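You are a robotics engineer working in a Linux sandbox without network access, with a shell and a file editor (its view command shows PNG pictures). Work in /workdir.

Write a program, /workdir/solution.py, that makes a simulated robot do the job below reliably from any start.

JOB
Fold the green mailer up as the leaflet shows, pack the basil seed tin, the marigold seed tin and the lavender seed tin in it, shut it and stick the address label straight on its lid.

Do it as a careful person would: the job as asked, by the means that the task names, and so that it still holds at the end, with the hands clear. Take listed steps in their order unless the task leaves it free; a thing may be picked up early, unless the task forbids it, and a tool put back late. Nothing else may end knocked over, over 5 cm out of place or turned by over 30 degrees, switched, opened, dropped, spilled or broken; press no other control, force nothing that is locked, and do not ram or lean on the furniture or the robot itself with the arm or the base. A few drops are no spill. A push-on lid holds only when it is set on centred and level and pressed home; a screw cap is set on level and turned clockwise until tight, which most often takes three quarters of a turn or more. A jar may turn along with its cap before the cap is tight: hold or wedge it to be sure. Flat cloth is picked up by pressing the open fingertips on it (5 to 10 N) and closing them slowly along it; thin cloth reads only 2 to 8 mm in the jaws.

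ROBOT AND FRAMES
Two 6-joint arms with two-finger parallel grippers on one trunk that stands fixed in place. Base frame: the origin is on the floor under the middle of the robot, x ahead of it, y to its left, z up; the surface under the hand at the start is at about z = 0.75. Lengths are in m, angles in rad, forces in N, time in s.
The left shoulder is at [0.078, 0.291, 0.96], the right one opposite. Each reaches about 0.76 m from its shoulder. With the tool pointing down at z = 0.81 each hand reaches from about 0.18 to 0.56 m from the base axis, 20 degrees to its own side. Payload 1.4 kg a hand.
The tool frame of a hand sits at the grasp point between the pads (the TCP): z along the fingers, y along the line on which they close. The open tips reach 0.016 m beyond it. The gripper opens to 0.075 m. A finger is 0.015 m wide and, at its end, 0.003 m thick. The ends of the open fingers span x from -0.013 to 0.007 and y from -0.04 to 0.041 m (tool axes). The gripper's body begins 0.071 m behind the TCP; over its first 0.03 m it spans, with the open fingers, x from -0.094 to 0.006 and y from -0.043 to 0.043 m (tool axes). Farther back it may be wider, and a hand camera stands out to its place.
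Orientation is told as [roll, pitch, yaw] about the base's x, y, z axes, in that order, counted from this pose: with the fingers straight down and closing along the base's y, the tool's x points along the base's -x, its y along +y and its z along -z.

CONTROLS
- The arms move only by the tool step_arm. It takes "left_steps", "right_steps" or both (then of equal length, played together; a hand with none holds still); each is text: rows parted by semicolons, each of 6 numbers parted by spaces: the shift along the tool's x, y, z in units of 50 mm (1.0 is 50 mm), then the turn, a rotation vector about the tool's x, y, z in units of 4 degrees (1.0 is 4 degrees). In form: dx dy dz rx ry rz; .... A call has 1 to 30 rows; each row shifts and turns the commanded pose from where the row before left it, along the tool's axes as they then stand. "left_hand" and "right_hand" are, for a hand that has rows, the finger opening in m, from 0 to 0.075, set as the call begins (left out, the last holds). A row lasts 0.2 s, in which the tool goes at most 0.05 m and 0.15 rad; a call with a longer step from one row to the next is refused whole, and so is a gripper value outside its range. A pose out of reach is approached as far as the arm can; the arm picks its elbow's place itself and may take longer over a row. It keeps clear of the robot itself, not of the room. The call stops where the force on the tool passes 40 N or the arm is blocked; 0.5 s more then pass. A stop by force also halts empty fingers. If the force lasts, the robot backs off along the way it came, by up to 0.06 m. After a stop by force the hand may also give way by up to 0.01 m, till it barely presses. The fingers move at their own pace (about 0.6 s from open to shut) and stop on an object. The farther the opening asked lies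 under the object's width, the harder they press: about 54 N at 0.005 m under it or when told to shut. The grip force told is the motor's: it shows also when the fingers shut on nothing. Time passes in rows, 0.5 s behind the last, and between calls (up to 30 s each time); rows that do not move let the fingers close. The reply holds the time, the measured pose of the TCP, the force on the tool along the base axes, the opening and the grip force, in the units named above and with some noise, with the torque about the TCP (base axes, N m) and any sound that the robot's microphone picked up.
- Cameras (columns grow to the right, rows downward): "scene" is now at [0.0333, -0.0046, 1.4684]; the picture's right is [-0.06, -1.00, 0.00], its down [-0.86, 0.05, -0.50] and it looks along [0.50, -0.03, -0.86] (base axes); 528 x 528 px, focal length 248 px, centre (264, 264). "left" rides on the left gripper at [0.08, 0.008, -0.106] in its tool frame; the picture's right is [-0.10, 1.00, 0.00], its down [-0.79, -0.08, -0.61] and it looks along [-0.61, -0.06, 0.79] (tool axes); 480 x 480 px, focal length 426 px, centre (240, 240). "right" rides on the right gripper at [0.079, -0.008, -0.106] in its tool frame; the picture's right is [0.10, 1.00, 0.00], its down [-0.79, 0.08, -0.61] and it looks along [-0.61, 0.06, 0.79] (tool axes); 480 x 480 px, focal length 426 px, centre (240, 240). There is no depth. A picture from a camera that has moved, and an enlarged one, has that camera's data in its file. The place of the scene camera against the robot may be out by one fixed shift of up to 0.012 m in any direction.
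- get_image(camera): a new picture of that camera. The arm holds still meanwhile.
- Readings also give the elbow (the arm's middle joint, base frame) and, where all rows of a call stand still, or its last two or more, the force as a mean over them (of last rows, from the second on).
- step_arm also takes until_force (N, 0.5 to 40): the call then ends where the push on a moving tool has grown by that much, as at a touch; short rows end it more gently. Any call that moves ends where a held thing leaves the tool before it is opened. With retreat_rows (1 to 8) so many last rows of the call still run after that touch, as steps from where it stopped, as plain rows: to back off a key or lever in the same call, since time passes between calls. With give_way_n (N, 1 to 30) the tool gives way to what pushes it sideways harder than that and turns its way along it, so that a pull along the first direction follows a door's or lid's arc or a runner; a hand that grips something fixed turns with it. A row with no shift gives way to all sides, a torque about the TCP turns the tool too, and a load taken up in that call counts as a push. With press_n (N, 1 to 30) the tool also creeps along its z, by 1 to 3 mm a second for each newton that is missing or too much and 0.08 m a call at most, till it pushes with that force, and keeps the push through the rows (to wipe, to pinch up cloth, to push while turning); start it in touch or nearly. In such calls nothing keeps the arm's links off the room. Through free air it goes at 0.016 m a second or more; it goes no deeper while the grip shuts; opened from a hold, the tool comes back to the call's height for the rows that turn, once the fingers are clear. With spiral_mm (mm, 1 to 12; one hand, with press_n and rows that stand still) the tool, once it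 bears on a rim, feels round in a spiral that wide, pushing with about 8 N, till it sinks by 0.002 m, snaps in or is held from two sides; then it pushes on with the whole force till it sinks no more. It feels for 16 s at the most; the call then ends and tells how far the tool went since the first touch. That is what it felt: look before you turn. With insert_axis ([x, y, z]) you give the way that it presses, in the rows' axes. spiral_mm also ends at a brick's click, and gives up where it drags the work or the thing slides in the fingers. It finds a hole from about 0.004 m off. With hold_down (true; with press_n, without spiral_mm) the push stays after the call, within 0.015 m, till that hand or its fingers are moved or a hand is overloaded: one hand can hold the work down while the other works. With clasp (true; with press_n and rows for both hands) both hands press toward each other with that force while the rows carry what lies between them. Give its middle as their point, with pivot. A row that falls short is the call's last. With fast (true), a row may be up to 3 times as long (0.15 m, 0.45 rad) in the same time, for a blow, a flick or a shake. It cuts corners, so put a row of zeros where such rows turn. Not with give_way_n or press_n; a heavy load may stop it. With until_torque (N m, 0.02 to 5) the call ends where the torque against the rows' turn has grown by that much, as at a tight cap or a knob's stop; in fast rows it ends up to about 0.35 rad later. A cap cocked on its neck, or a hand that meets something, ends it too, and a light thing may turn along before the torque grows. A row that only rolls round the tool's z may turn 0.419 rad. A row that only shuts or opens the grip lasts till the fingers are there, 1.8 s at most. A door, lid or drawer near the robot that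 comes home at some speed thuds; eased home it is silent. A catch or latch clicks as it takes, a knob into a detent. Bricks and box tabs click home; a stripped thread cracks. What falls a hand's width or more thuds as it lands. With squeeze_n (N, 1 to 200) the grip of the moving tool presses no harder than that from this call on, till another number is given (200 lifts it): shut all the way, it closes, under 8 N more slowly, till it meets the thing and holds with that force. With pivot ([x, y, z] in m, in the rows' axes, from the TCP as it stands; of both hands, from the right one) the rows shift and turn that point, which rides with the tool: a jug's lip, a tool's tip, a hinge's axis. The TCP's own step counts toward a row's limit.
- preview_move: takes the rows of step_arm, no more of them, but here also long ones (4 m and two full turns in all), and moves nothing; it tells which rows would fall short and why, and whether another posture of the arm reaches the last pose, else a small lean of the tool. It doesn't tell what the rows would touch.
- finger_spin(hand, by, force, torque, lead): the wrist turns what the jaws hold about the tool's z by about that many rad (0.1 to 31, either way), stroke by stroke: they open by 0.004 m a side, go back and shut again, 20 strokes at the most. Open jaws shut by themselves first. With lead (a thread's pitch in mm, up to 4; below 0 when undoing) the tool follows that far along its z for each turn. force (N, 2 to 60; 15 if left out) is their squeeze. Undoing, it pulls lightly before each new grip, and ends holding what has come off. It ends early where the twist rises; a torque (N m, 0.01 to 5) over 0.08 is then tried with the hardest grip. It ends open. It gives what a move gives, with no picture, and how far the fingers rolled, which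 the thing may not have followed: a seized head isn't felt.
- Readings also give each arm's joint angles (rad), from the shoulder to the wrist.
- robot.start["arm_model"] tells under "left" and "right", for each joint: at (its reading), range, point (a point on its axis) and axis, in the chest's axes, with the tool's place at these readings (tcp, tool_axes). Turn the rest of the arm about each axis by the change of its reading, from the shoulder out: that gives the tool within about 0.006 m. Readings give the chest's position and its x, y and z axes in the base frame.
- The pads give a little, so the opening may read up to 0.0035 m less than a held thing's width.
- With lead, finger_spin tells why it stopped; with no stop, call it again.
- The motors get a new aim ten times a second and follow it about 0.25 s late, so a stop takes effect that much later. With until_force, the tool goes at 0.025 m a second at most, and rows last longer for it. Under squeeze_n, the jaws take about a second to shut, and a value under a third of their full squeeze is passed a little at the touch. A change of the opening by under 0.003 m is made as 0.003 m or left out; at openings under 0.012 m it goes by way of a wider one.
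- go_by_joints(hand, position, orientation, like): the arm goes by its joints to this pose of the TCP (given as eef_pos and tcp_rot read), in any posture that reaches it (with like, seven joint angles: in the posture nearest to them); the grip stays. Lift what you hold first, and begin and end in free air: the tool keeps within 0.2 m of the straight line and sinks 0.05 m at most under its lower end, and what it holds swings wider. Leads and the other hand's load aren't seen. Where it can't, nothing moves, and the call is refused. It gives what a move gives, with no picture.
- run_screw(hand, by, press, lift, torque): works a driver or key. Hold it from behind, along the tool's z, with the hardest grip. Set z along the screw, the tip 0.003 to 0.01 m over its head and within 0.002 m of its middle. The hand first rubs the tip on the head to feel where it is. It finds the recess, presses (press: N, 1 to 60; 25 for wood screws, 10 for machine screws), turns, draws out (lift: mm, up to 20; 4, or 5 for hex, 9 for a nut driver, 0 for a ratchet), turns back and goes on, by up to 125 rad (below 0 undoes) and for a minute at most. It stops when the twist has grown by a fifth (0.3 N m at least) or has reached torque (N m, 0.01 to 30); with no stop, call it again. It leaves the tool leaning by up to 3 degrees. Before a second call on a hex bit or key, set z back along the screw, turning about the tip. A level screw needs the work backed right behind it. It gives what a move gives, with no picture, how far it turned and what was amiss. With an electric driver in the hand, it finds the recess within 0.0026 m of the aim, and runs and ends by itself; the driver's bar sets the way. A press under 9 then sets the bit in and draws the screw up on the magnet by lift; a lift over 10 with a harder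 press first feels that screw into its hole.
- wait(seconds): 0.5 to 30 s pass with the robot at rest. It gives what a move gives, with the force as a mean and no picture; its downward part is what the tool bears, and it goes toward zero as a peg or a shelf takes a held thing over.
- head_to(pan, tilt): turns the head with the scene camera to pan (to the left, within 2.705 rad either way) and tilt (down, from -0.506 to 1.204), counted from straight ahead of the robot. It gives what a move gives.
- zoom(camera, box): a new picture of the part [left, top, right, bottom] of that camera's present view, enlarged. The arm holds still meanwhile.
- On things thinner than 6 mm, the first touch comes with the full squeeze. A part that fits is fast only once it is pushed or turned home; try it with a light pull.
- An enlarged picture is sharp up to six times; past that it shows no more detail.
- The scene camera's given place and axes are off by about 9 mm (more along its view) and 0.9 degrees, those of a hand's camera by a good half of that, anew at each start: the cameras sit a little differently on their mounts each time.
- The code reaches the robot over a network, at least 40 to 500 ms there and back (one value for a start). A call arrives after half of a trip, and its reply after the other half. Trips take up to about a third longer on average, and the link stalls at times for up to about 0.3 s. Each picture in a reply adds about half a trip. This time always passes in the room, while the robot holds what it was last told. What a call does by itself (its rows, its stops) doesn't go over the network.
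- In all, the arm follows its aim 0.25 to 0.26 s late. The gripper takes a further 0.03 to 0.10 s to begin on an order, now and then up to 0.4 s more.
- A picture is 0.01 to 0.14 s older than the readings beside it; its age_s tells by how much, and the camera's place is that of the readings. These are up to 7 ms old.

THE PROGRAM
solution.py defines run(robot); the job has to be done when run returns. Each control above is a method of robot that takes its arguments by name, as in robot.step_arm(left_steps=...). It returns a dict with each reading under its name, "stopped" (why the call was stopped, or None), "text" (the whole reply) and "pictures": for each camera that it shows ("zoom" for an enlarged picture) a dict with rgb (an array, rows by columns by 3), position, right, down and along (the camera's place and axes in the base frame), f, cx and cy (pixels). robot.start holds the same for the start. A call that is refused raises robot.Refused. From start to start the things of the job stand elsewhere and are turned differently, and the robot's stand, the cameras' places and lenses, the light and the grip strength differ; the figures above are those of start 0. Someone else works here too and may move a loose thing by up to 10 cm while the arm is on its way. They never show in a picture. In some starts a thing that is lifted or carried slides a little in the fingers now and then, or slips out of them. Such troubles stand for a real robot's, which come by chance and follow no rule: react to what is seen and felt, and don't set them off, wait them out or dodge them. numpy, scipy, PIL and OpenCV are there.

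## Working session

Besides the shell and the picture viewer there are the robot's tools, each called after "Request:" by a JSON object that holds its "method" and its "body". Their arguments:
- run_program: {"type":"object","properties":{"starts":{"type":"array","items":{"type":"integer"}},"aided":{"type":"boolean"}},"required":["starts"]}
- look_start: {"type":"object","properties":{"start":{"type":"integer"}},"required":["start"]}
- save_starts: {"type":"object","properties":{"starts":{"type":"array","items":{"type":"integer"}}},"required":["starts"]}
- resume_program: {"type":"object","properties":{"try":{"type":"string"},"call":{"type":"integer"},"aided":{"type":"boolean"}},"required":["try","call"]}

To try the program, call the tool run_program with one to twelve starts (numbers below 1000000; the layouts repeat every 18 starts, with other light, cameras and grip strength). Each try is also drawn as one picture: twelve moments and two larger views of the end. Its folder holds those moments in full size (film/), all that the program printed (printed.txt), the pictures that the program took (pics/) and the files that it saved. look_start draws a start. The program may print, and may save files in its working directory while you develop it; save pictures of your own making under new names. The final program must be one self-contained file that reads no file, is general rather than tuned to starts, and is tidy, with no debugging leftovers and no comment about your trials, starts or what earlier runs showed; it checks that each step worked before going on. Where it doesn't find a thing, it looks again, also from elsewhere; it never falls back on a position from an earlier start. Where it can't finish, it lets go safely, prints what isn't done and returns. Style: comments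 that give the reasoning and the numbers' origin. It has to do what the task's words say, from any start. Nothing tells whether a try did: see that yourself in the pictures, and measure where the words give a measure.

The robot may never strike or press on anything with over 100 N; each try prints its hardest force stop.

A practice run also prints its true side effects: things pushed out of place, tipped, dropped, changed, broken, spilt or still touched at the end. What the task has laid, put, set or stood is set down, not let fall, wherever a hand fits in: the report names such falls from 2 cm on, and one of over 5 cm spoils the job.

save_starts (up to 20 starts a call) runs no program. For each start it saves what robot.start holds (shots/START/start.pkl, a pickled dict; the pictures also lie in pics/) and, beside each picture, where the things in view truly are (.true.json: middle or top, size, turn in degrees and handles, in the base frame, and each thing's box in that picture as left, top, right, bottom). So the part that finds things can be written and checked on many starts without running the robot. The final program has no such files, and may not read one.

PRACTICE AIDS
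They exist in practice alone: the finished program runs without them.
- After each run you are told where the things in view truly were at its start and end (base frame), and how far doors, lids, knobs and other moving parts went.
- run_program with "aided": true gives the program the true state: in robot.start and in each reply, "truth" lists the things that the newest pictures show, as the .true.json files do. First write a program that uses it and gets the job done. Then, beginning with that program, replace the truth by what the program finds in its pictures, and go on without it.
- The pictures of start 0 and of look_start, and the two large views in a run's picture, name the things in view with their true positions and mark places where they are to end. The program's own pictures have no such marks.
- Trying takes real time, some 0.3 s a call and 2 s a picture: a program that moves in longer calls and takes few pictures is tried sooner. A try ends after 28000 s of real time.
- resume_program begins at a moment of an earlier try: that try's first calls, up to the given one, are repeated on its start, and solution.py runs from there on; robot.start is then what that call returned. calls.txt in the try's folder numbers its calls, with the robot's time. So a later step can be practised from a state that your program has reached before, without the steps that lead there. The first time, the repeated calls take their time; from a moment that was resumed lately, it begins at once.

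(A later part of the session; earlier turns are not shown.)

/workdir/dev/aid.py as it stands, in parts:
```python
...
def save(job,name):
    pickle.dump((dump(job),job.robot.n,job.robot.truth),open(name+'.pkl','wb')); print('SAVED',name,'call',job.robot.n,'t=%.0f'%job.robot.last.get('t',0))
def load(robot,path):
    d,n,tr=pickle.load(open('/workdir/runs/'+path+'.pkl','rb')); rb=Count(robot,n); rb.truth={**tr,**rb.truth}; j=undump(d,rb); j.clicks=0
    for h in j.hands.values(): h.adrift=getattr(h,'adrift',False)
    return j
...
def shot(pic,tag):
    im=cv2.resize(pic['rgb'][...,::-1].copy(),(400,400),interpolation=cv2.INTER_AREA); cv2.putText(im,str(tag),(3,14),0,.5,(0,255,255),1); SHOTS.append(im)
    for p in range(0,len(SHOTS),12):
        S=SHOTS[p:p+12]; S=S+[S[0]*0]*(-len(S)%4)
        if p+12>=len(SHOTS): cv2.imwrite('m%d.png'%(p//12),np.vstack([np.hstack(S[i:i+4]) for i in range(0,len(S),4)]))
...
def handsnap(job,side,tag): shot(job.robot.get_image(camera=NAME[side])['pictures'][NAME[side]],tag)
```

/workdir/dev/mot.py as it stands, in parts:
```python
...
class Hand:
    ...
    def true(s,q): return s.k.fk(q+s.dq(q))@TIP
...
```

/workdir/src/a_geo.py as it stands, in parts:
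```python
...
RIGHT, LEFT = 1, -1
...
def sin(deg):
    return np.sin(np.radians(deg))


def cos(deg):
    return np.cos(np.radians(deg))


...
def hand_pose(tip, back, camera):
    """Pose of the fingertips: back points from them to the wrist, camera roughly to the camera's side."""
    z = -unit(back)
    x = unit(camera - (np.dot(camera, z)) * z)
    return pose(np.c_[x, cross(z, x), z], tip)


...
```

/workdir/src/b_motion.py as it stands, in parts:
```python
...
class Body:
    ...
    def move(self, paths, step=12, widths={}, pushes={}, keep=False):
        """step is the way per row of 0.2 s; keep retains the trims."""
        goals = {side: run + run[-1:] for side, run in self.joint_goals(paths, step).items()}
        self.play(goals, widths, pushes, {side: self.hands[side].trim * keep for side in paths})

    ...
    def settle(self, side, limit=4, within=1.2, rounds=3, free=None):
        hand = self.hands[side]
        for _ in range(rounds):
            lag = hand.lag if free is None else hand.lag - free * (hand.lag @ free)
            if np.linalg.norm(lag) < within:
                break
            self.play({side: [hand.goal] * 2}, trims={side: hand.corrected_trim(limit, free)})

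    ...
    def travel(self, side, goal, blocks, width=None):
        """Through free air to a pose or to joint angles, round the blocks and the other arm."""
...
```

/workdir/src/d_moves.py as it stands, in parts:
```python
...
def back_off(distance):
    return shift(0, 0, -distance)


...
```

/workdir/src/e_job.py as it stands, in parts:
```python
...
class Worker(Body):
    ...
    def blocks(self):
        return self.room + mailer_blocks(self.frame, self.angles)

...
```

```bash
cd /workdir && cat src/e_job.py
```

```text
# ---------------------------------------------------------------- the job

class Worker(Body):
    """Moves in the box frame. frame and angles are the mailer as it was last seen."""

    def blocks(self):
        return self.room + mailer_blocks(self.frame, self.angles)

    def go(self, side, goal, width=None):
        self.travel(side, self.frame @ goal, self.blocks(), width)

    def to(self, side, *goals, **options):
        self.move({side: [self.frame @ goal for goal in goals]}, **options)

    def force_to(self, side, goals, limit, **options):
        self.follow({side: [self.frame @ goal for goal in goals]}, limit, **options)

    def at(self, side):
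        return inverse(self.frame) @ self.hands[side].wanted

    def reach(self, side, goal):
        """Along the fingers to a pose close to something: the last of the way slowly."""
        self.to(side, goal @ back_off(12))
        self.settle(side, rounds=2)
        self.to(side, goal, step=4, keep=True)

    def lift_off(self, side, height=70):
        self.press(side, 0 * Z, rows=3)
        self.to(side, shift(0, 0, height) @ self.at(side))

    def let_go_floor(self, side):
        self.press(side, 0 * Z, rows=3)
        self.to(side, shift(0, 0, 15) @ self.at(side) @ back_off(65))

    def park(self, *sides):
        for side in sides:
            self.travel(side, hand_pose((290, -side * 300, 960), lean(-17, 0), -X), self.blocks())

    def set_down(self, side, goal, width, force, above=65):
        """Puts the fingertips on the card and presses."""
        self.go(side, shift(0, 0, above) @ goal, width)
        self.to(side, shift(0, 0, 7) @ goal)
        self.settle(side)
        self.to(side, goal, step=4, keep=True)
        self.press(side, -force * Z)

    def place_for(self, needs):
        """Brings the mailer to where both arms can do the next step."""
        for _ in range(6):
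            placer = Placer({side: hand.arm for side, hand in self.hands.items()}, self.room[1:], self.edge)
            card, now = card_points(self.angles), place_of(self.frame)
            goal, rating = placer.best(now, needs, card)
            print('place', now.round(), '%.2f' % placer.rate(now, needs, card), goal.round(), '%.2f' % rating)  #D
            if placer.rate(now, needs, card) > np.clip(.6 * rating, .15, .6):
                return
            grips = wall_grips(self.angles["front"]) if self.angles["front"] > 60 else drag_grips()
            way, grip = placer.way(now, goal, grips, card)
            (self.carry if len(grip) == 1 else self.drag)(box_frame(*way.T), grip)
            self.look()
        raise Trouble("the mailer could not be brought within reach")

    def slide(self, frames, grip):
        self.follow({side: [frame @ tip for frame in frames[1:]] for side, (tip, _) in grip.items()}, 6, step=12, rows=5, free=Z)
        for side in grip:
            self.settle(side, 6, within=2, free=Z)
        self.frame = frames[-1]
        log(self, 'slid', *grip)  #D

    def drag(self, frames, grip):
        for side, (tip, width) in grip.items():
            self.set_down(side, tip, width, 5, above=40)
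        self.slide(frames, grip)
        for side in grip:
            self.lift_off(side, 40)
        self.park(*grip)

    def carry(self, frames, grip):
        (side, (tip, width)), = grip.items()
        self.go(side, tip @ back_off(50), width)
        self.to(side, tip)
        self.settle(side)
        self.grip(side, 0)
        log(self, 'pinched', side)  #D
        # Lifted a little, the blank slides on its far end and nothing digs in.
        self.slide(frames, {side: (shift(0, 0, 4) @ tip, 0)})
        self.to(side, tip, keep=True)
        self.grip(side, width)
        self.to(side, tip @ back_off(50))
        self.park(side)

    def pry(self, side, edge, tilt=28):
        """The finger with the greater load stays put, and that has to be the heel. If the jaws close
        too far, the way the hand was drawn tells which finger slid and so how to lean it next time."""
        hand, first = self.hands[side], 0
        for _ in range(4):
            self.set_down(side, edge.pry(first), edge.span + 6, 25, above=30)
            before = hand.tip[:3, 3]
            self.grip(side, 0, squeeze=9)
            drawn = (hand.tip[:3, 3] - before) @ self.frame[:3, :3] @ edge.outward
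            log(self, 'squeezed %.1f' % drawn, side)  #D
            if hand.width > edge.span - 12:
                self.to(side, *[edge.pry(first + a) for a in (1, 2, 3, 4, 5, 6, 8, tilt)], step=4, keep=True)
                self.call("wait", seconds=3)
            log(self, 'pried', side)  #D
            caught = hand.width > edge.span - 16
            self.grip(side, edge.span + 12)
            self.lift_off(side, 25)
            log(self, 'pry rest', side)  #D
            if caught:
                return
            first += 2 if drawn > 2 else -2
        raise Trouble("the edge of a flap could not be pried up")

    def get_under(self, side, edge, slope=30):
        """Feels for the table beside the pried edge, then slides a fingertip just above it under the edge."""
        self.to(side, edge.lift(-9, 25, slope), widths={side: edge.opening})
        self.to(side, edge.lift(-9, 6, slope))
        self.settle(side)
        self.to(side, edge.lift(-9, -2, slope), step=4, keep=True)
        z = float(np.clip(-self.hands[side].lag[2], -1, 6))
        log(self, 'touch z=%.1f' % z, side)  #D
        self.to(side, edge.lift(-9, z, slope), keep=True)
        self.force_to(side, [edge.lift(4, z, slope)], 4, step=4, free=Z)
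        self.settle(side, free=Z)
        log(self, 'under', side)  #D


class Job(Worker):
    def fold_front(self):
        edge = FRONT_EDGE
        poses = (edge.pry(28), 62), (edge.pry(0), 68), (edge.lift(-9, 0), 40), (front_arc(90), 40), (front_arc(145), 40)
        self.place_for([{RIGHT: (HOLD_FOR_FRONT, 20), LEFT: worker} for worker in poses])
        self.set_down(RIGHT, HOLD_FOR_FRONT, 20, 20)
        self.pry(LEFT, edge)
        self.get_under(LEFT, edge)
        self.force_to(LEFT, [front_arc(a) for a in np.linspace(10, 142, 27)], 12)
        self.settle(LEFT, 12)
        snap(self, 'set', LEFT, RIGHT)  #D
        self.call("wait", seconds=10)
        self.to(LEFT, *[front_arc(a) for a in range(130, 69, -10)])
        self.to(LEFT, shift(0, -10, 50) @ self.at(LEFT))
        self.lift_off(RIGHT)
        self.park(LEFT, RIGHT)
        self.look()

    def fold_back(self):
        edge = TUCK_EDGE
        poses = (edge.pry(28), 62), (edge.pry(0), 68), (edge.lift(-9, 0, 35), 40), (lid_grasp(30, 22), 40), (lid_grasp(150, -82), 2)
        self.place_for([{LEFT: (HOLD_FOR_BACK, 0), RIGHT: worker} for worker in poses])
        save(self, 'sb')  #D
        self.set_down(LEFT, HOLD_FOR_BACK, 0, 18)
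        self.pry(RIGHT, edge)
        self.get_under(RIGHT, edge, 35)

        def lifted(back, deep, width=40):
            rim = apply(panel_poses({"back": back, "lid": .72 * back, "tuck": 9})["tuck"], edge.point)
            tip = edge.lift(edge.point[1] - rim[1], rim[2], 35)
            return tip @ shift(0, np.sign(tip[1, 1]) * (40 - width) / 2, deep)

        self.force_to(RIGHT, [lifted(a, 8) for a in (3, 8, 14, 20, 26)], 4, step=12, rows=3)
        snap(self, 'lifted', RIGHT, LEFT, at=(0, 120, 60))  #D
        self.to(RIGHT, lifted(26, 58), step=8)
        self.settle(RIGHT)
        snap(self, 'deep', RIGHT, at=(0, 120, 60))  #D
        self.to(RIGHT, lifted(26, 58, 10), widths={RIGHT: 12}, step=6)
        self.grip(RIGHT, 0)
        snap(self, 'pinched', RIGHT, at=(0, 120, 60))  #D
        # Pulled straight, back wall and lid tell how far from the floor's crease the jaws hold.
        x = self.at(RIGHT)[0, 3]
        self.force_to(RIGHT, [lid_grasp(60, 0, x)], 6, step=10)
        self.press(RIGHT, self.frame[:3, :3] @ (0, 3, 5))
        held = inverse(self.frame) @ self.hands[RIGHT].tip
        y = FLOOR_Y + np.hypot(held[1, 3] - FLOOR_Y, held[2, 3] - MID)
        print('felt', x, y, (inverse(self.frame @ panel_poses(true_state(self.robot)[1])['lid']) @ self.hands[RIGHT].tip)[:3, 3].round(1))  #D
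        self.press(RIGHT, 0 * Z, rows=2)

        def holding(*keys):
            return [lid_grasp(back, lid, x, y) for back, lid in along(keys, 6)]

        keys = [(60, 0), (110, -48), (152, -83)]
        self.force_to(RIGHT, holding(*keys), 12, step=10)
        self.settle(RIGHT, 12)
        log(self, 'set', RIGHT, LEFT)  #D
        self.call("wait", seconds=10)
        self.to(RIGHT, *holding(keys[-1], (86, -38)))
        log(self, 'back', RIGHT)  #D
        self.grip(RIGHT, 40)
        self.to(RIGHT, self.at(RIGHT) @ back_off(75))
        self.angles.update(back=86, lid=-38)
        self.lift_off(LEFT)
        self.park(RIGHT, LEFT)
        self.look()

    def fold_ear(self, side, wall):
        def sweep(first, last):
            return [ear_push(side, wall, a, self.angles[wall]) for a in np.linspace(first, last, 2 + int(abs(last - first) / 10))]

        holder, poses = floor_hold(-side), sweep(min(self.angles[wall + " ear", side], 60) - 21, 155)
        self.place_for([{-side: (holder, 30), side: (tip, 0)} for tip in (poses[0] @ back_off(65), *poses[::6], poses[-1])])
        self.set_down(-side, holder, 30, 12)
        self.go(side, poses[0] @ back_off(65), 0)
        self.reach(side, poses[0])
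        log(self, 'behind', side)  #D
        self.force_to(side, poses[1:], 6, rows=3)
        self.settle(side, 6)
        log(self, 'ear', side)  #D
        self.call("wait", seconds=10)
        self.to(side, *[shift(0, 0, 13 - tip[2, 3]) @ tip for tip in sweep(145, 65)])
        self.to(side, self.at(side) @ back_off(55))
        self.angles[wall + " ear", side] = 88
        self.lift_off(-side)
        self.park(side, -side)
        self.look()

    def stand_wall(self, side, wall):
        now = self.angles[wall]
        self.go(side, ear_grasp(side, wall, now) @ back_off(45), 36)
        self.reach(side, ear_grasp(side, wall, now))
        self.grip(side, 0)
        self.force_to(side, [ear_grasp(side, wall, a) for a in np.linspace(now, 94, 5)], 6)
        self.settle(side, 6)
        log(self, 'stood', side)  #D
        self.grip(side, 30)
        self.to(side, self.at(side) @ back_off(45))
        self.angles[wall] = 88
        log(self, 'left', side)  #D

    def side_needs(self, side):
        edge, holder = side_edge(side), (floor_hold(-side, back=8), 30)
        poses = [(edge.pry(28), 52), (edge.pry(0), 52), (rim_push(side, 9, 6, 9), 0), (inner_grasp(side, 60, 45), 0),
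                 (straddle(side, 10, 44, 36, 74), 74), (straddle(side, 90, 18, 0, 7), 7)]
        return ([{-side: holder, side: worker} for worker in poses] +
                [{-side: (self.far_hold(-side), 0), side: (ridge_press(side, swing, 30), 58)} for swing in (0, 82)])

    def far_hold(self, side):
        return ridge_hold(side) if self.angles["outer", side] > 80 else floor_hold(side, 125)

    def crease_roll(self, side):
        self.pry(side, side_edge(side))
        beside = rim_push(side, 9, 6, 9)
        self.to(side, shift(0, 0, 25) @ beside, widths={side: 0})
        self.to(side, shift(0, 0, 6) @ beside)
        self.settle(side)
        self.to(side, shift(0, 0, -5) @ beside, step=4, keep=True)
        z = float(np.clip(-3 - self.hands[side].lag[2], -3, 3))
        log(self, 'touch z=%.1f' % z, side)  #D
        self.to(side, shift(0, 0, z) @ beside, keep=True)
        self.force_to(side, [shift(0, 0, z) @ rim_push(side, 9, 6)], 4, step=4, free=Z)
        self.press(side, -4 * side * self.frame[:3, 0])
        self.force_to(side, [rim_push(side, roll, 6) for roll in range(15, 51, 7)], 8)
        log(self, 'r50', side)  #D
        # From 60 degrees on the rim can slide up the finger, which is then safe from slipping over it.
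        self.force_to(side, [rim_push(side, *key) for key in along([(50, 6), (62, 9), (80, 20)], 2)], 8, step=5)
        log(self, 'r78', side)  #D
        self.force_to(side, [face_push(side, roll) for roll in (105, 116, 127, 138, 149, 160)], 8, rows=3, pushes={side: 0 * Z})
        log(self, 'r160', side)  #D
        self.call("wait", seconds=10)
        self.to(side, *[face_push(side, roll) for roll in range(145, 69, -15)])
        self.to(side, self.at(side) @ back_off(45))
        self.angles["inner", side] = 87
        log(self, 'released', side)  #D

    def lift_outer_wall(self, side):
        self.go(side, inner_grasp(side, 0, 86) @ back_off(45), 36)
        self.reach(side, inner_grasp(side, 0, 86))
        self.grip(side, 0)
        self.force_to(side, [inner_grasp(side, *key) for key in along([(0, 86), (60, 45)], 7)], 6, rows=3)
        log(self, 'lifted', side)  #D
        self.call("wait", seconds=6)
        self.to(side, *[inner_grasp(side, *key) for key in along([(60, 45), (28, 78)], 4)])
        self.grip(side, 30)
        self.to(side, self.at(side) @ back_off(40))
        self.angles.update({("outer", side): 32, ("inner", side): 78})
        log(self, 'let go', side)  #D

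    def close_side(self, side):
        first = shift(side * 8, 0, 0) @ straddle(side, 18, 40, 36, 74)
        self.go(side, first @ back_off(60), 74)
        self.reach(side, first)
        self.force_to(side, [straddle(side, outer, 37, 36, 74) for outer in range(20, 91, 10)], 6, rows=3)
        log(self, 'upright', side)  #D
        for key in along([(37, 36, 74), (37, 36, 56), (35, 25, 42), (26, 16, 36), (24, 7, 24), (24, 0, 7)], 2):
            self.force_to(side, [straddle(side, 90, *key)], 8, step=4, rows=3, widths={side: key[2]})
        self.grip(side, 0)
        log(self, 'squeezed', side, -side)  #D
        self.angles.update({("outer", side): 90, ("top", side): 90, ("inner", side): 90})

    def press_home(self, side):
        self.press(side, -4 * Z)
        self.let_go_floor(-side)
        self.set_down(-side, self.far_hold(-side), 0, 10, above=40)
        log(self, 'far hold', -side)  #D
        for width in (14, 28, 43, 58):
            self.force_to(side, [ridge_press(side, 0, 34, width)], 5, step=4, rows=4, widths={side: width}, pushes={side: 0 * Z})
        log(self, 'opened', side)  #D
        self.force_to(side, [ridge_press(side, swing, 35) for swing in (20, 40, 60, 82)], 5, rows=3)
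        outward = 3 * side * self.frame[:3, 0]
        self.press(side, outward)
        snap(self, 'swung', side, at=(side * 90, 0, 30), half=120)  #D
        self.click_home(side)

    def click_home(self, side):
        outward = 3 * side * self.frame[:3, 0]
        self.clicks = 0
        self.to(side, ridge_press(side, 82, 26), step=3, keep=True)
        for force in (12, 20, 26, 32):
            if self.clicks < 2:
                self.press(side, outward - force * Z)
                log(self, 'f%d' % force, side)  #D
        self.lift_off(side, 50)
        self.lift_off(-side, 50)
        self.park(side, -side)
        self.look()

    def fold_side(self, side):
        needs = self.side_needs(side)
        self.place_for(needs)
        self.set_down(-side, *needs[0][-side], 18)
        self.crease_roll(side)
        for wall in ("front", "back"):
            if self.angles[wall] < 84:
                self.stand_wall(side, wall)
        self.lift_outer_wall(side)
        self.close_side(side)
        save(self, 'sq')  #D
        self.press_home(side)

    @property
    def opened(self):
        return 180 - self.angles["back"] - self.angles["lid"]

    def lid_needs(self, side, out):
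        first = over_tuck(side, out, self.opened, 0)
        return [{-side: (ridge_hold(-side, -22), 0), side: (tip, 60)} for tip in (first @ back_off(55), first, tuck_grasp(side, out))]

    def take_lid(self, side, out):
        """One hand holds the tray down, the other pulls the lid upright and pinches its tuck."""
        poses = [over_tuck(side, out, opened, self.angles["tuck"]) for opened in np.linspace(self.opened, 90, 5)]
        self.set_down(-side, ridge_hold(-side, -22), 0, 14, above=40)
        self.go(side, poses[0] @ back_off(55), 60)
        self.to(side, *poses, tuck_grasp(side, out))
        self.settle(side)
        self.grip(side, 0)
        snap(self, 'lid', side, -side, at=(0, 40, 100))  #D
        self.angles["lid"], self.angles["tuck"] = 90 - self.angles["back"], 0

    def fold_wing(self, side):
        def sweep(first, last):
            return [wing_push(side, a) for a in np.linspace(first, last, 2 + int(abs(last - first) / 10))]

        poses = sweep(min(self.angles["wing", side], 60) - 28, 145)
        self.place_for(self.lid_needs(-side, 42) + [{-side: (tuck_grasp(-side, 42), 2), side: (tip, 0)} for tip in (poses[0] @ back_off(45), *poses[::6], poses[-1])])
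        self.take_lid(-side, 42)
        self.press(-side, -7 * Z)
        self.lift_off(side, 25)
        self.go(side, poses[0] @ back_off(45))
        self.reach(side, poses[0])
        log(self, 'behind', side, -side)  #D
        self.force_to(side, poses[1:], 6, rows=3)
        self.settle(side, 6)
        snap(self, 'wing', side, -side, at=(0, 40, 100))  #D
        self.call("wait", seconds=10)
        self.to(side, *sweep(135, 60))
        self.to(side, self.at(side) @ back_off(45))
        self.angles["wing", side] = 88
        self.press(-side, 0 * Z, rows=3)
        self.grip(-side, 55)
        self.to(-side, self.at(-side) @ back_off(55))
        self.park(side, -side)
        self.look()

    def fold_tuck(self, side):
        keys = [(90, 0), (105, 40), (135, 85), (160, 122), (174, 144)]
        self.place_for(self.lid_needs(side, 20) + [{-side: (ridge_hold(-side, -22), 0), side: (tuck_grasp(side, 20, *key), 2)} for key in keys[2::2]])
        self.take_lid(side, 20)
        self.force_to(side, [tuck_grasp(side, 20, *key) for key in along(keys, 3)], 6, step=10, rows=3)
        self.settle(side, 6)
        snap(self, 'tuck', side, -side, at=(0, 40, 100))  #D
        self.call("wait", seconds=10)
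        self.to(side, *[tuck_grasp(side, 20, *key) for key in along([keys[-1], (135, 82)], 4)])
        self.grip(side, 35)
        self.to(side, self.at(side) @ back_off(50))
        self.angles.update(lid=-45, tuck=82)
        self.lift_off(-side, 40)
        self.park(side, -side)
        self.look()

    def pack_tin(self, foot, place):
        hand = self.hands[LEFT]
        toward = unit([*(hand.arm.foot - foot[:2]), 0])
        grasp = tin_grasp(foot, toward)
        self.travel(LEFT, shift(0, 0, 50) @ grasp, self.blocks(), 64)
        self.move({LEFT: shift(0, 0, 20) @ grasp})
        self.settle(LEFT)
        self.move({LEFT: grasp}, step=6, keep=True)
        self.grip(LEFT, 0, squeeze=25)
        log(self, 'tin', LEFT)  #D
        self.move({LEFT: shift(0, 0, 55) @ grasp})
        self.go(LEFT, shift(0, 0, 80) @ place)
        self.to(LEFT, shift(0, 0, 25) @ place)
        self.settle(LEFT)
        self.to(LEFT, shift(0, 0, -2) @ place, step=5, keep=True)
        log(self, 'down', LEFT)  #D
        self.grip(LEFT, 50)
        self.to(LEFT, shift(0, 0, 75) @ place, keep=True)

    def shut_needs(self, side):
        first = shift(0, 12, 0) @ lid_push(side, self.opened, 72, 0)
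        held = [first @ back_off(62), first, lid_push(side, 90, 72, 0), lid_push(side, 50, 72, -8), lid_push(side, *wedge(50, 126))]
        return ([{-side: (ridge_hold(-side, -30), 0), side: (tip, 60)} for tip in held] +
                [{side: (lid_push(side, *key), key[1])} for key in (wedge(19, 126), (0, 60, 0))])

    def shut(self, side):
        def through(*keys):
            for key in keys:
                self.force_to(side, [lid_push(side, *key)], 4, step=5, rows=6, widths={side: key[1]})
                log(self, str(np.round(key)), side)  #D
                if np.linalg.norm(self.hands[side].lag) > 14 or self.hands[side].width > key[1] + 7:
                    raise Trouble("the lid did not follow")

        self.place_for(self.shut_needs(side))
        self.set_down(-side, ridge_hold(-side, -30), 0, 14, above=40)
        poses = [lid_push(side, opened, 72, np.interp(opened, [54, 75], [-8, 0])) for opened in np.linspace(self.opened, 54, 10)]
        self.go(side, shift(0, 12, 0) @ poses[0] @ back_off(62), 72)
        self.to(side, shift(0, 12, 0) @ poses[0], *poses)
        self.grip(side, 72, squeeze=10)
        through((53, 62, -10), (52, 52, -10), *[wedge(50, tuck) for tuck in (84, 100, 114, 126)])
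        snap(self, 'wedge', side, -side, at=(0, 0, 70), half=130)  #D
        self.press(-side, 0 * Z, rows=3)
        self.to(-side, shift(0, 0, 8) @ self.at(-side), shift(0, 0, 8) @ self.at(-side) @ back_off(70))
        through(*[wedge(opened, 126) for opened in (42, 34, 26, 19)])
        snap(self, 'in', side, at=(0, 0, 70), half=130)  #D
        through(wedge(19, 104), (18, 42, 18), (15, 52, 6), (8, 60, 0), (0, 60, 0))
        self.clicks = 0
        for force in (10, 20, 28):
            if not self.clicks:
                self.press(side, -force * Z)
                log(self, 'f%d' % force, side)  #D
        self.grip(side, 60)
        self.lift_off(side, 50)
        self.angles.update(lid=90, tuck=90)
        self.park(side, -side)
        self.look()
```

```bash
cd /workdir && for f in dev/aid.py dev/x0.py dev/y1.py dev/y2.py dev/mk.sh dev/off.py dev/plan.py dev/chk.py; do echo "#### $f"; cat $f; done
```

```text
#### dev/aid.py


# ================= dev only: truth, snapshots, save/resume
import pickle,os,time
np.set_printoptions(suppress=True,linewidth=200)
CAL3={1:([7.4,.1,11.9,14.3,28.7,-34.7],[0,.5,-4.8,16.5,-2.4,0]),-1:([-20.1,34.1,-45.8,78.8,-6.5,-24.6],[0,-1,1.6,16.2,7.1,0])}
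TN={'front wall':'front','back wall':'back','lid':'lid','tuck flap':'tuck'}
for _s in(1,-1):
    for _a,_b in(('front ear','front ear'),('back ear','back ear'),('outer wall','outer'),('wall top','top'),('inner wall','inner'),('lid wing','wing')): TN[NAME[_s]+' '+_a]=(_b,_s)
def short(k): return k if isinstance(k,str) else 'RL'[k[1]<0]+''.join(w[0] for w in k[0].split())
class Count:
    def __init__(s,rb,n): s.rb=rb; s.n=n; s.start=rb.start; s.truth={}; s.last=rb.start; s.note(rb.start)
    def note(s,r):
        s.last=r if 't' in r else s.last
        for t in r.get('truth',[]): s.truth[t['name']]=t
        for l in r.get('text','').split('\n'):
            if s.n and l.strip() and not l.startswith(('t:','left_','right_','chest','head pan','zoom','truth','left joints','right joints','stops so far')) and 'of its own' not in l and 'joints allow' not in l: print('   SAYS',s.n,l[:260])
    def __getattr__(s,k):
        f=getattr(s.rb,k)
        def g(**kw):
            s.n+=1; r=f(**kw); s.note(r); return r
        return g
def dump(o):
    if isinstance(o,Count): return None
    if isinstance(o,dict): return {k:dump(v) for k,v in o.items()}
    if isinstance(o,list): return [dump(v) for v in o]
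    if type(o).__name__ in globals() and hasattr(o,'__dict__'): return ('OBJ',type(o).__name__,dump(o.__dict__))
    return o
def undump(o,rb):
    if isinstance(o,dict): return {k:(rb if k=='robot' else undump(v,rb)) for k,v in o.items()}
    if isinstance(o,list): return [undump(v,rb) for v in o]
    if isinstance(o,tuple) and len(o)==3 and isinstance(o[0],str) and o[0]=='OBJ':
        c=globals()[o[1]]; x=c.__new__(c); x.__dict__.update(undump(o[2],rb)); return x
    return o
def save(job,name):
    pickle.dump((dump(job),job.robot.n,job.robot.truth),open(name+'.pkl','wb')); print('SAVED',name,'call',job.robot.n,'t=%.0f'%job.robot.last.get('t',0))
def load(robot,path):
    d,n,tr=pickle.load(open('/workdir/runs/'+path+'.pkl','rb')); rb=Count(robot,n); rb.truth={**tr,**rb.truth}; j=undump(d,rb); j.clicks=0
    for h in j.hands.values(): h.adrift=getattr(h,'adrift',False)
    return j
def true_state(rb):
    m=rb.truth['green mailer']
    return box_frame(m['centre'][0]*1000,m['centre'][1]*1000,m['yaw']+90),{TN[n[13:]]:t['now'] for n,t in rb.truth.items() if 'now' in t and n[13:] in TN}
SHOTS=[]; LASTA={}
def shot(pic,tag):
    im=cv2.resize(pic['rgb'][...,::-1].copy(),(400,400),interpolation=cv2.INTER_AREA); cv2.putText(im,str(tag),(3,14),0,.5,(0,255,255),1); SHOTS.append(im)
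    for p in range(0,len(SHOTS),12):
        S=SHOTS[p:p+12]; S=S+[S[0]*0]*(-len(S)%4)
        if p+12>=len(SHOTS): cv2.imwrite('m%d.png'%(p//12),np.vstack([np.hstack(S[i:i+4]) for i in range(0,len(S),4)]))
def log(job,tag,*sides):
    o='%s'%tag; Bi=inverse(job.frame); m=job.robot.truth['green mailer']
    for s in sides:
        h=job.hands[s]; o+=' %s p=%s lag=%s rot=%.0f F=%s w=%.1f'%(h.name[0].upper(),np.round(apply(Bi,h.tip[:3,3])).astype(int),np.round(Bi[:3,:3]@h.lag).astype(int),gap(h.tip,h.wanted)[1],np.round(Bi[:3,:3]@h.force).astype(int),h.width)
    print(o,'|',' '.join('%s=%.0f'%(short(k),v) for k,v in true_state(job.robot)[1].items() if abs(v-LASTA.get(k,0))>1.5 or (tag=='look' and abs(v)>1.5)),'| box',np.round(apply(Bi,np.array(m['centre'])*1000)).astype(int),'yaw %.0f tilt %s'%(m['yaw']+90,m['tilt'])); LASTA.update({k:v for k,v in true_state(job.robot)[1].items() if abs(v-LASTA.get(k,0))>1.5})
def snap(job,tag,*sides,at=(0,20,40),half=170):
    c=job.scene; d=apply(job.frame,at)/1000-c['position']; z=d@c['along']; u=c['cx']+c['f']*d@c['right']/z; v=c['cy']+c['f']*d@c['down']/z; w=max(44,half/1000*c['f']/z)
    r=job.robot.zoom(camera='scene',box=[int(u-w),int(v-w),int(u+w),int(v+w)]); shot(r['pictures']['zoom'],tag); log(job,tag,*sides)
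def handsnap(job,side,tag): shot(job.robot.get_image(camera=NAME[side])['pictures'][NAME[side]],tag)
#### dev/x0.py
def room_of(L):
    e=L['edge']; tx,ty=L['tray']; lx,ly=L['label']
    return [block((e+500,0,700),(1000,3000,100)),block((tx,ty,770),(176,176,42)),block((lx+24,ly,787),(145,120,76)),block((e+480,0,900),(140,1000,400)),block((-30,0,700),(90,90,1400)),block((50,0,825),(240,850,80))]
frame_of=place_of
def best_frame(j,needs,card,near,show=True):
    P=Placer({s:j.hands[s].arm for s in(1,-1)},j.room[1:],j.edge); p,j.score=P.best(place_of(near),needs,card)
    if show: print('   frame',np.round(p),'score %.2f'%j.score)
    return box_frame(*p)
def front_needs():
    e=FRONT_EDGE; H={RIGHT:(HOLD_FOR_FRONT,20)}
    return [{**H,LEFT:(T,w)} for T,w in((e.pry(26),62),(e.pry(0),68),(e.lift(-8,0),40),(front_arc(90),40),(front_arc(145),40))]
def back_needs():
    e=TUCK_EDGE; H={LEFT:(HOLD_FOR_BACK,0)}
    return [{**H,RIGHT:(T,w)} for T,w in((e.pry(28),62),(e.pry(0),68),(e.lift(-8,0,35),40),(lid_grasp(30,22),40),(lid_grasp(150,-82),2))]
def ear_needs(s):
    H={-s:(floor_hold(-s),40)}
    return [{**H,s:(ear_push(s,e,a),0)} for e in(-1,1) for a in(-20,80,155)]
def side_needs(s):
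    H={-s:(floor_hold(-s),40)}; e=side_edge(s)
    return [{**H,s:(T,w)} for T,w in((e.pry(26),62),(e.pry(0),68),(e.lift(-8,0),40),(e.lift(100,80),40),(roll_pose(s,135,62,60),60),(roll_pose(s,45,62,60),60),(roll_pose(s,78,12,10),10))]
class Exp(Job):
    def __init__(s,robot):
        Body.__init__(s,Count(robot,0)); s.scene={k:v for k,v in robot.start['pictures']['scene'].items() if k!='rgb'}
        for sd,h in s.hands.items(): h.arm.offset,h.arm.sag=[np.array(v)/1000 for v in CAL3[sd]]
        s.frame,s.angles=true_state(s.robot); s.edge=309
        s.room=room_of(dict(edge=309,tray=(514,238),label=(524,-420)))
    def look(s,tag='look',*sides,**kw):
        snap(s,tag,*sides,half=230,at=(0,50,40)); s.frame,s.angles=true_state(s.robot); s.angles={**{k:0 for k in PANELS},**s.angles}
#### dev/y1.py
def run(robot):
    j=load(robot,'063_start3/s7'); j.edge+=25
    try: j.shut(RIGHT)
    except Trouble as e: print(e); snap(j,'fail',RIGHT,LEFT); handsnap(j,LEFT,'L'); handsnap(j,RIGHT,'R')
    j.edge-=25
    save(j,'s8')
#### dev/y2.py
def run(robot):
    j=Exp(robot) if 'arm_model' in robot.start else None
    print({k:v for k,v in robot.start.items() if k.startswith('left') or k=='text'})
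    j=load(robot,'043_start3/s2')
    for h in j.hands.values(): h.read(robot.start); h.start_anew()
    j.look('stop',LEFT,RIGHT); print(j.hands[LEFT].tip.round(2), j.hands[LEFT].q)
    snap(j,'near',at=(-150,-70,20),half=150); handsnap(j,LEFT,'L')
#### dev/mk.sh
#!/bin/bash
cd /workdir; cat src/a_geo.py src/b_motion.py src/d_moves.py src/e_job.py dev/aid.py dev/x0.py "$@" > solution.py; python3 -m py_compile solution.py
#### dev/off.py
# offline helpers: library + layouts
import pickle,json,itertools
exec(''.join(open('/workdir/'+f).read() for f in('src/a_geo.py','src/b_motion.py','src/d_moves.py','src/e_job.py','dev/x0.py')))
import sys; sys.path.insert(0,'/workdir/dev')
from chk import LAY,arm_parts,box_parts,env_parts,dist,draw,hand_parts,HN
_st=pickle.load(open('/workdir/shots/3/start.pkl','rb'))
ARMS={s:Arm(_st,s) for s in(1,-1)}
np.set_printoptions(precision=2,suppress=True,linewidth=200)
class FJ:
    def __init__(s,k):
        L=LAY[k]; s.room=room_of(L); s.edge=L['edge']; s.frame=box_frame(*L['box']); s.hands={sd:type('H',(),dict(arm=ARMS[sd])) for sd in(1,-1)}
def survey(variants,card,lays=range(18),n=2000):
    for k in lays:
        j=FJ(k); o=[]
        for needs in variants:
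            F=best_frame(j,needs,card,j.frame,show=False); o.append('%5.2f %-18s'%(j.score,np.round(frame_of(F)).astype(int)))
        print('%2d e=%d'%(k,j.edge),' | '.join(o),flush=True)
def hp(side,T,w): return {n:apply(T,v) for n,v in zip(HN,hand_parts(w,side))}
TABLE={'table':np.array([(x,y,z) for x in(-900,900) for y in(-900,900) for z in(-50,0)],float)}
def check(need,angles,skip=(),lift=np.eye(4)):
    B={k:v for k,v in box_parts(lift,angles).items() if not any(str(x)==k for x in skip)}; H={s:hp(s,*need[s]) for s in need}; o=''
    for s in H: o+=' %s: box %s low %.0f'%(NAME[s][0],dist(H[s],B),min(v[:,2].min() for k,v in H[s].items() if k[0]!='f'))
    if len(H)==2: o+=' hands %s'%(dist(H[1],H[-1]),)
    print(o)
#### dev/plan.py
# offline: places of all steps in all layouts
exec(open('/workdir/dev/off.py').read())
class Got(Exception): pass
class Dry(Job):
    def __init__(s,k):
        f=FJ(k); s.__dict__.update(f.__dict__); s.angles={n:0 for n in PANELS}
    def place_for(s,needs):
        P=Placer(ARMS,s.room[1:],s.edge); card=card_points(s.angles); n=0
        for _ in range(6):
            now=place_of(s.frame); goal,r=P.best(now,needs,card); r0=P.rate(now,needs,card)
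            if r0>max(.6*r,.15): raise Got('%4.1f%s'%(r0,'*'*n))
            try: way,grip=P.way(now,goal,wall_grips(s.angles['front']) if s.angles['front']>60 else drag_grips(),card)
            except Trouble: raise Got('STUCK%.1f'%r)
            s.frame=box_frame(*way[-1]); n+=1
        raise Got('NO%.1f'%r)
STEPS=[('front',(),{'front':88}),('back',(),{'back':85,'lid':-42})]+[('ear',(s,w),{(w+' ear',s):88}) for s in(1,-1) for w in('front','back')]+[('side',(s,),{(k,s):90 for k in('outer','top','inner')}) for s in(1,-1)]+[('wing',(-1,),{('wing',-1):92,'lid':-13}),('wing',(1,),{('wing',1):92}),('tuck',(1,),{'tuck':82,'lid':-40})]
if __name__=='__main__':
    print('     '+''.join('%-9s'%(n[:3]+''.join('RL'[x<0] if not isinstance(x,str) else x[0] for x in a)) for n,a,_ in STEPS))
    for k in map(int,sys.argv[1:]):
        j=Dry(k); o='%2d   '%k
        for n,a,ang in STEPS:
            try: getattr(j,'fold_'+n)(*a)
            except Got as e: o+='%-9s'%e
            j.angles.update(ang)
        print(o,j.edge,flush=True)
#### dev/chk.py
# offline geometry checks (dev only)
import sys,pickle,json; sys.path.insert(0,'/workdir/src')
from a_geo import *
_st=pickle.load(open('/workdir/shots/3/start.pkl','rb'))
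ARMS={s:Arm(_st,s) for s in(1,-1)}
def boxv(x,y,z): return np.array([(a,b,c) for a in x for b in y for c in z],float)
def cyl(a,b,r,n=10):
    a,b=np.array(a,float),np.array(b,float); d=unit(b-a); u=unit(cross(d,[.3,.5,.8])); v=cross(d,u)
    t=np.arange(n)*2*np.pi/n; c=r*(np.outer(np.cos(t),u)+np.outer(np.sin(t),v)); return np.vstack([a+c,b+c])
HN=['f-0','f-1','f-2','f+0','f+1','f+2','rail','body','motor','stalk','cam','j5','j4','link','fore','upper']
def hand_parts(w,side):
    o=[]; sg=-side
    for s in(-1,1):
        def sec(z,x0,t): return [(x,s*(w/2+y),z) for x in(6,x0) for y in(0,t)]
        o+=[np.array(sec(0,-5.5,2)+sec(-28,-30,6.5)),np.array(sec(-28,-30,6.5)+sec(-54,-52,16.7)),np.array(sec(-54,-52,16.7)+sec(-66,-95,22)+sec(-78,-95,27))]
    b=max(45,w/2+32)
    return o+[boxv((-95,6),(-b,b),(-78,-92)),boxv((-95,6),(-45,45),(-92,-107)),cyl((-44,0,-107),(-44,0,-160),29),boxv((-20,80),(sg*8-6,sg*8+6),(-130,-142)),boxv((72,100),(sg*8-14,sg*8+14),(-118,-152))]
def arm_parts(side,q,w,arm=None):
    T,P,A=(arm or ARMS[side]).chain(q); T=T@TIP
    o=[apply(T,v) for v in hand_parts(w,side)]
    c5=P[4]+A[4]*((P[5]-P[4])@A[4])
    o+=[cyl(c5-A[4]*30,c5+A[4]*70,32),cyl(P[3]-A[3]*36,P[3]+A[3]*36,34),cyl(P[3],P[4],30),cyl(P[2],P[3],38),cyl(P[1],P[2],38)]
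    return dict(zip(HN,o))
def box_parts(B,ang):
    ps=panel_poses(ang); return {str(n):apply(B@ps[n],np.vstack([v[3]+Z,v[3]-Z])) for n,v in PANELS.items()}
def gjk(A,B):
    v=A.mean(0)-B.mean(0); lo=0
    for _ in range(80):
        w=A[np.argmin(A@v)]-B[np.argmax(B@v)]; n=np.linalg.norm(v)
        if n<.05: break
        lo=max(lo,w@v/n)
        if n-lo<.3: break
        d=w-v; v=v+d*np.clip(-v@d/(d@d),0,1)
    return lo
def dist(P1,P2,cut=50):
    best=(cut,None,None); b2={j:(b.min(0),b.max(0)) for j,b in P2.items()}
    for i,a in P1.items():
        lo,hi=a.min(0),a.max(0)
        for j,b in P2.items():
            if np.linalg.norm(np.maximum(0,np.maximum(lo-b2[j][1],b2[j][0]-hi)))>=best[0]: continue
            d=gjk(a,b)
            if d<best[0]: best=(round(float(d),1),i,j)
    return best
# layouts: mailer x,y,yaw ; tray x,y ; label x,y
LAY={}
TR={0:(450,290),2:(450,290),4:(390,130),5:(450,150),6:(510,335),8:(565,330),12:(495,195),14:(395,190),15:(395,190)}
LB={6:(524,-320),8:(574,-320)}
for s in range(18):
    d={}
    for c in('scene','left','right'):
        for t in json.load(open(f'/workdir/shots/{s}/pics/000_{c}.true.json'))['things']: d[t['name']]=t
    m=d['green mailer']; g=lambda n:tuple(np.array(d[n]['centre'][:2])*1000)
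    LAY[s]=dict(box=(*g('green mailer'),m['yaw']+90),tray=g('seed tin tray') if 'seed tin tray' in d else TR[s],label=g('address label') if 'address label' in d else LB[s])
    LAY[s]['edge']=LAY[s]['label'][0]-215
def env_parts(L):
    tx,ty=L['tray']; lx,ly=L['label']; e=L['edge']
    return dict(table=boxv((e,1200),(-1200,1200),(720,750)),tray=boxv((tx-88,tx+88),(ty-88,ty+88),(750,791)),feeder=boxv((lx-23,lx+95),(ly-60,ly+60),(750,825)),label=boxv((lx-48,lx),(ly-30,ly+30),(822,826)),
        leaflet=np.vstack([boxv((e+415,e+418),(ly+130,ly+570),(750,751)),boxv((e+500,e+503),(ly+130,ly+570),(1040,1041))]),pole=cyl((0,0,0),(0,0,1400),42))
def draw(groups,ctr,views=('top','front','right'),S=1.0,N=500,B=None):
    ims=[]; R=np.eye(3) if B is None else B[:3,:3]@turn(Z,90)[:3,:3]
    for v in views:
        M=np.array({'top':([0,-1,0],[-1,0,0],[0,0,1]),'front':([0,-1,0],[0,0,-1],[-1,0,0]),'right':([1,0,0],[0,0,-1],[0,-1,0])}[v],float)@R.T
        im=np.full((N,N,3),255,np.uint8); parts=[(p,c) for g,c in groups for p in g.values()]
        for p,col in sorted(parts,key=lambda a:(a[0]@M[2]).mean()):
            uv=((p-ctr)@M[:2].T*S+N/2).astype(np.int32); hl=cv2.convexHull(uv); ov=im.copy(); cv2.fillPoly(ov,[hl],col); im=cv2.addWeighted(ov,.5,im,.5,0); cv2.polylines(im,[hl],True,(0,0,0))
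        ims.append(im)
    return np.hstack(ims)
if __name__=='__main__':
    a=ARMS[1]; rng=np.random.default_rng(0); e=0
    for i in range(200):
        q=rng.uniform([-1,0,.6,-1,.5,-2],[1,1.2,2.5,1.4,2.6,2]); q2,room=a.closed_form(a.chain(q)[0]@TIP)
        if room>0: e=max(e,np.abs(q-q2).max())
    print(e,a.wrist,a.upper,a.fore,a.knuckle,a.foot,a.shoulder)
    import time; t=time.time(); [a.closed_form(a.tool) for i in range(1000)]; print(time.time()-t); T=a.tip(q*0+[0,.5,1.5,1,1.5,0]); t=time.time(); [a.solve(T) for i in range(100)]; print(time.time()-t)
    for s in LAY: print(s,{k:np.round(v).tolist() for k,v in LAY[s].items()})
```

```bash
cd /workdir && ls runs | tail -5; ls runs/064* | head -30; python3 - <<'E'
import json
d={}
for c in('scene','left','right'):
    for t in json.load(open(f'shots/3/pics/000_{c}.true.json'))['things']: d[t['name']]=t
for k,v in d.items():
    if 'mailer' not in k or k=='green mailer': print(k,{a:b for a,b in v.items() if a not in('name',)})
E
ls view | tail -30
```

```text
060_start3
061_start3
062_start3
063_start3
064_start3
calls.txt
film
film.png
m0.png
pics
printed.txt
s8.pkl
solution.py
green mailer {'centre': [0.461, -0.066, 0.751], 'size': [0.171, 0.107, 0.002], 'yaw': -93.0, 'tilt': 0, 'foot_top_z': [0.75, 0.752]}
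basil seed tin {'centre': [0.474, 0.274, 0.782], 'size': [0.042, 0.042, 0.017], 'yaw': -87.0, 'tilt': 0, 'foot_top_z': [0.774, 0.791]}
marigold seed tin {'centre': [0.478, 0.198, 0.782], 'size': [0.042, 0.042, 0.017], 'yaw': -87.0, 'tilt': 0, 'foot_top_z': [0.774, 0.791]}
lavender seed tin {'centre': [0.55, 0.278, 0.782], 'size': [0.042, 0.042, 0.017], 'yaw': -87.0, 'tilt': 0, 'foot_top_z': [0.774, 0.791]}
address label {'centre': [0.524, -0.42, 0.825], 'size': [0.06, 0.095, 0.0], 'yaw': -90.0, 'tilt': 0, 'foot_top_z': [0.824, 0.826], 'box': [206, 339, 284, 408]}
label feeder {'centre': [0.56, -0.42, 0.787], 'size': [0.12, 0.118, 0.075], 'yaw': -90.0, 'tilt': 0, 'foot_top_z': [0.75, 0.825], 'box': [176, 304, 308, 432]}
seed tin tray {'centre': [0.514, 0.238, 0.765], 'size': [0.17, 0.17, 0.031], 'yaw': -87.0, 'tilt': 0, 'foot_top_z': [0.75, 0.781]}
tomato seed tin {'centre': [0.554, 0.202, 0.782], 'size': [0.042, 0.042, 0.017], 'yaw': -87.0, 'tilt': 0, 'foot_top_z': [0.774, 0.791]}
a.png
all0.png
all1.png
b.png
rect.png
```

```bash
cd /workdir && cat > dev/y1.py <<'E'
def zoom_at(j,p,half,name,cam='scene',c=None):
    c=c or j.scene; d=np.array(p)/1000-c['position']; z=d@c['along']; u=c['cx']+c['f']*d@c['right']/z; v=c['cy']+c['f']*d@c['down']/z; w=max(44,half/1000*c['f']/z)
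    r=j.robot.zoom(camera=cam,box=[int(u-w),int(v-w),int(u+w),int(v+w)]); shot(r['pictures']['zoom'],name); return r['pictures']['zoom']
def label_pose(tip,pitch,az=0,cam=1):
    return hand_pose(tip,(-cos(pitch)*cos(az),-cos(pitch)*sin(az),sin(pitch)),cam*np.array([-sin(az),cos(az),0]))
def run(robot):
    j=load(robot,'064_start3/s8')
    lab=np.array([524,-420,825.])
    zoom_at(j,lab,90,'label'); 
    for n,p in (('leaf',(760,-80,900)),):
        pic=zoom_at(j,p,200,n)
    g=label_pose(lab+(-34,0,0),40)
    j.travel(RIGHT,g@back_off(70),j.blocks(),30)
    handsnap(j,RIGHT,'R far')
    j.move({RIGHT:g@back_off(30)}); j.settle(RIGHT)
    handsnap(j,RIGHT,'R near')
    j.travel(LEFT,hand_pose((430,-200,880),(-.2,1,.8),Z),j.blocks(),70)
    handsnap(j,LEFT,'L')
    save(j,'l1')
E
dev/mk.sh dev/y1.py
```

```text
(no output)
```

Request:
{"method": "resume_program", "body": {"try": "064_start3", "call": 859, "aided": true}}

```text
start 3: the program crashed; ended at 1562 s after 8 calls; force stops 0; side effects: none; picture: runs/065_start3/film.png
truly, at the start (base frame, m): green mailer middle [0.461, -0.066, 0.751], turned -93.0 degrees; basil seed tin middle [0.474, 0.274, 0.782], turned -87.0 degrees; green mailer inside top [0.465, -0.066, 0.752], turned -93.0 degrees; marigold seed tin middle [0.478, 0.198, 0.782], turned -87.0 degrees; lavender seed tin middle [0.55, 0.278, 0.782], turned -87.0 degrees; address label middle [0.524, -0.42, 0.825], turned -90.0 degrees; label feeder middle [0.56, -0.42, 0.787], turned -90.0 degrees; green mailer right inner wall middle [0.453, -0.231, 0.751], turned to 0.0 degrees (shut 90.0, open 0.0); green mailer right front ear middle [0.379, -0.168, 0.751], turned to -0.0 degrees (shut 90.0, open 0.0); green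 mailer right wall top middle [0.454, -0.204, 0.751], turned to 0.0 degrees (shut 90.0, open 0.0); seed tin tray middle [0.514, 0.238, 0.765], turned -87.0 degrees; green mailer right outer wall middle [0.455, -0.177, 0.751], turned to -0.0 degrees (shut 90.0, open 0.0); tomato seed tin middle [0.554, 0.202, 0.782], turned -87.0 degrees; green mailer right back ear middle [0.532, -0.176, 0.751], turned to 0.0 degrees (shut 90.0, open 0.0)
truly, at the end (base frame, m): address label middle [0.524, -0.42, 0.825], turned -90.0 degrees; label feeder middle [0.56, -0.42, 0.787], turned -90.0 degrees; calculator zero key middle [0.616, -0.644, 0.766], slid to -0.0 (shut 0.0, open 0.002); calculator one key middle [0.637, -0.644, 0.766], slid to -0.0 (shut 0.0, open 0.002); seed tin tray middle [0.514, 0.238, 0.765], turned -87.0 degrees; calculator point key middle [0.616, -0.668, 0.766], slid to -0.0 (shut 0.0, open 0.002); calculator four key middle [0.658, -0.644, 0.766], slid to -0.0 (shut 0.0, open 0.002); calculator two key middle [0.637, -0.668, 0.766], slid to -0.0 (shut 0.0, open 0.002); calculator seven key middle [0.679, -0.644, 0.766], slid to -0.0 (shut 0.0, open 0.002); calculator equals key middle [0.616, -0.692, 0.766], slid to -0.0 (shut 0.0, open 0.002); tomato seed tin middle [0.554, 0.202, 0.782], turned -87.0 degrees; calculator five key middle [0.658, -0.668, 0.766], slid to -0.0 (shut 0.0, open 0.002); calculator three key middle [0.637, -0.692, 0.766], slid to -0.0 (shut 0.0, open 0.002); green mailer right wall top middle [0.314, -0.111, 0.801], turned to 88.4 degrees (shut 90.0, open 0.0); green mailer right outer wall middle [0.313, -0.113, 0.776], turned to 89.5 degrees (shut 90.0, open 0.0); calculator eight key middle [0.679, -0.668, 0.766],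 slid to -0.0 (shut 0.0, open 0.002)
truly, parts that move: green mailer right inner wall turns from 90 (shut) to 0 (open) degrees: 0 at the start, 0 to 0 on the way, 0 at the end; green mailer right front ear turns from 90 (shut) to 0 (open) degrees: -0 at the start, -0 to 89.5 on the way, 89.5 at the end; green mailer right wall top turns from 90 (shut) to 0 (open) degrees: 0 at the start, 0 to 88.5 on the way, 88.4 at the end; green mailer right outer wall turns from 90 (shut) to 0 (open) degrees: -0 at the start, -0 to 89.5 on the way, 89.5 at the end; green mailer right back ear turns from 90 (shut) to 0 (open) degrees: 0 at the start, 0 to 0 on the way, 0 at the end; green mailer right lid wing turns from 90 (shut) to 0 (open) degrees: 82.2 at the start, 82.1 to 88.8 on the way, 88.8 at the end; green mailer tuck flap turns from 90 (shut) to 0 (open) degrees: 83.7 at the start, 83.7 to 144.2 on the way, 88.4 at the end; green mailer lid turns from 90 (shut) to 0 (open) degrees: -46.2 at the start, -46.2 to 91.5 on the way, 91.1 at the end
   SAYS 863 taken
   SAYS 867 taken
Traceback (most recent call last):
  File "solution.py", line 1403, in run
    j.travel(LEFT,hand_pose((430,-200,880),(-.2,1,.8),Z),j.blocks(),70)
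    ~~~~~~~~^^^^^^^^^^^^^^^^^^^^^^^^^^^^^^^^^^^^^^^^^^^^^^^^^^^^^^^^^^^
  File "solution.py", line 644, in travel
    goal = hand.arm.solve(goal) if np.ndim(goal) == 2 else np.array(goal, float)
           ~~~~~~~~~~~~~~^^^^^^
  File "solution.py", line 274, in solve
    raise Trouble(f"the {self.name} hand can't reach {np.round(tip[:3, 3])}")
<run_path>.Trouble: the left hand can't reach [ 430. -200.  880.]
```

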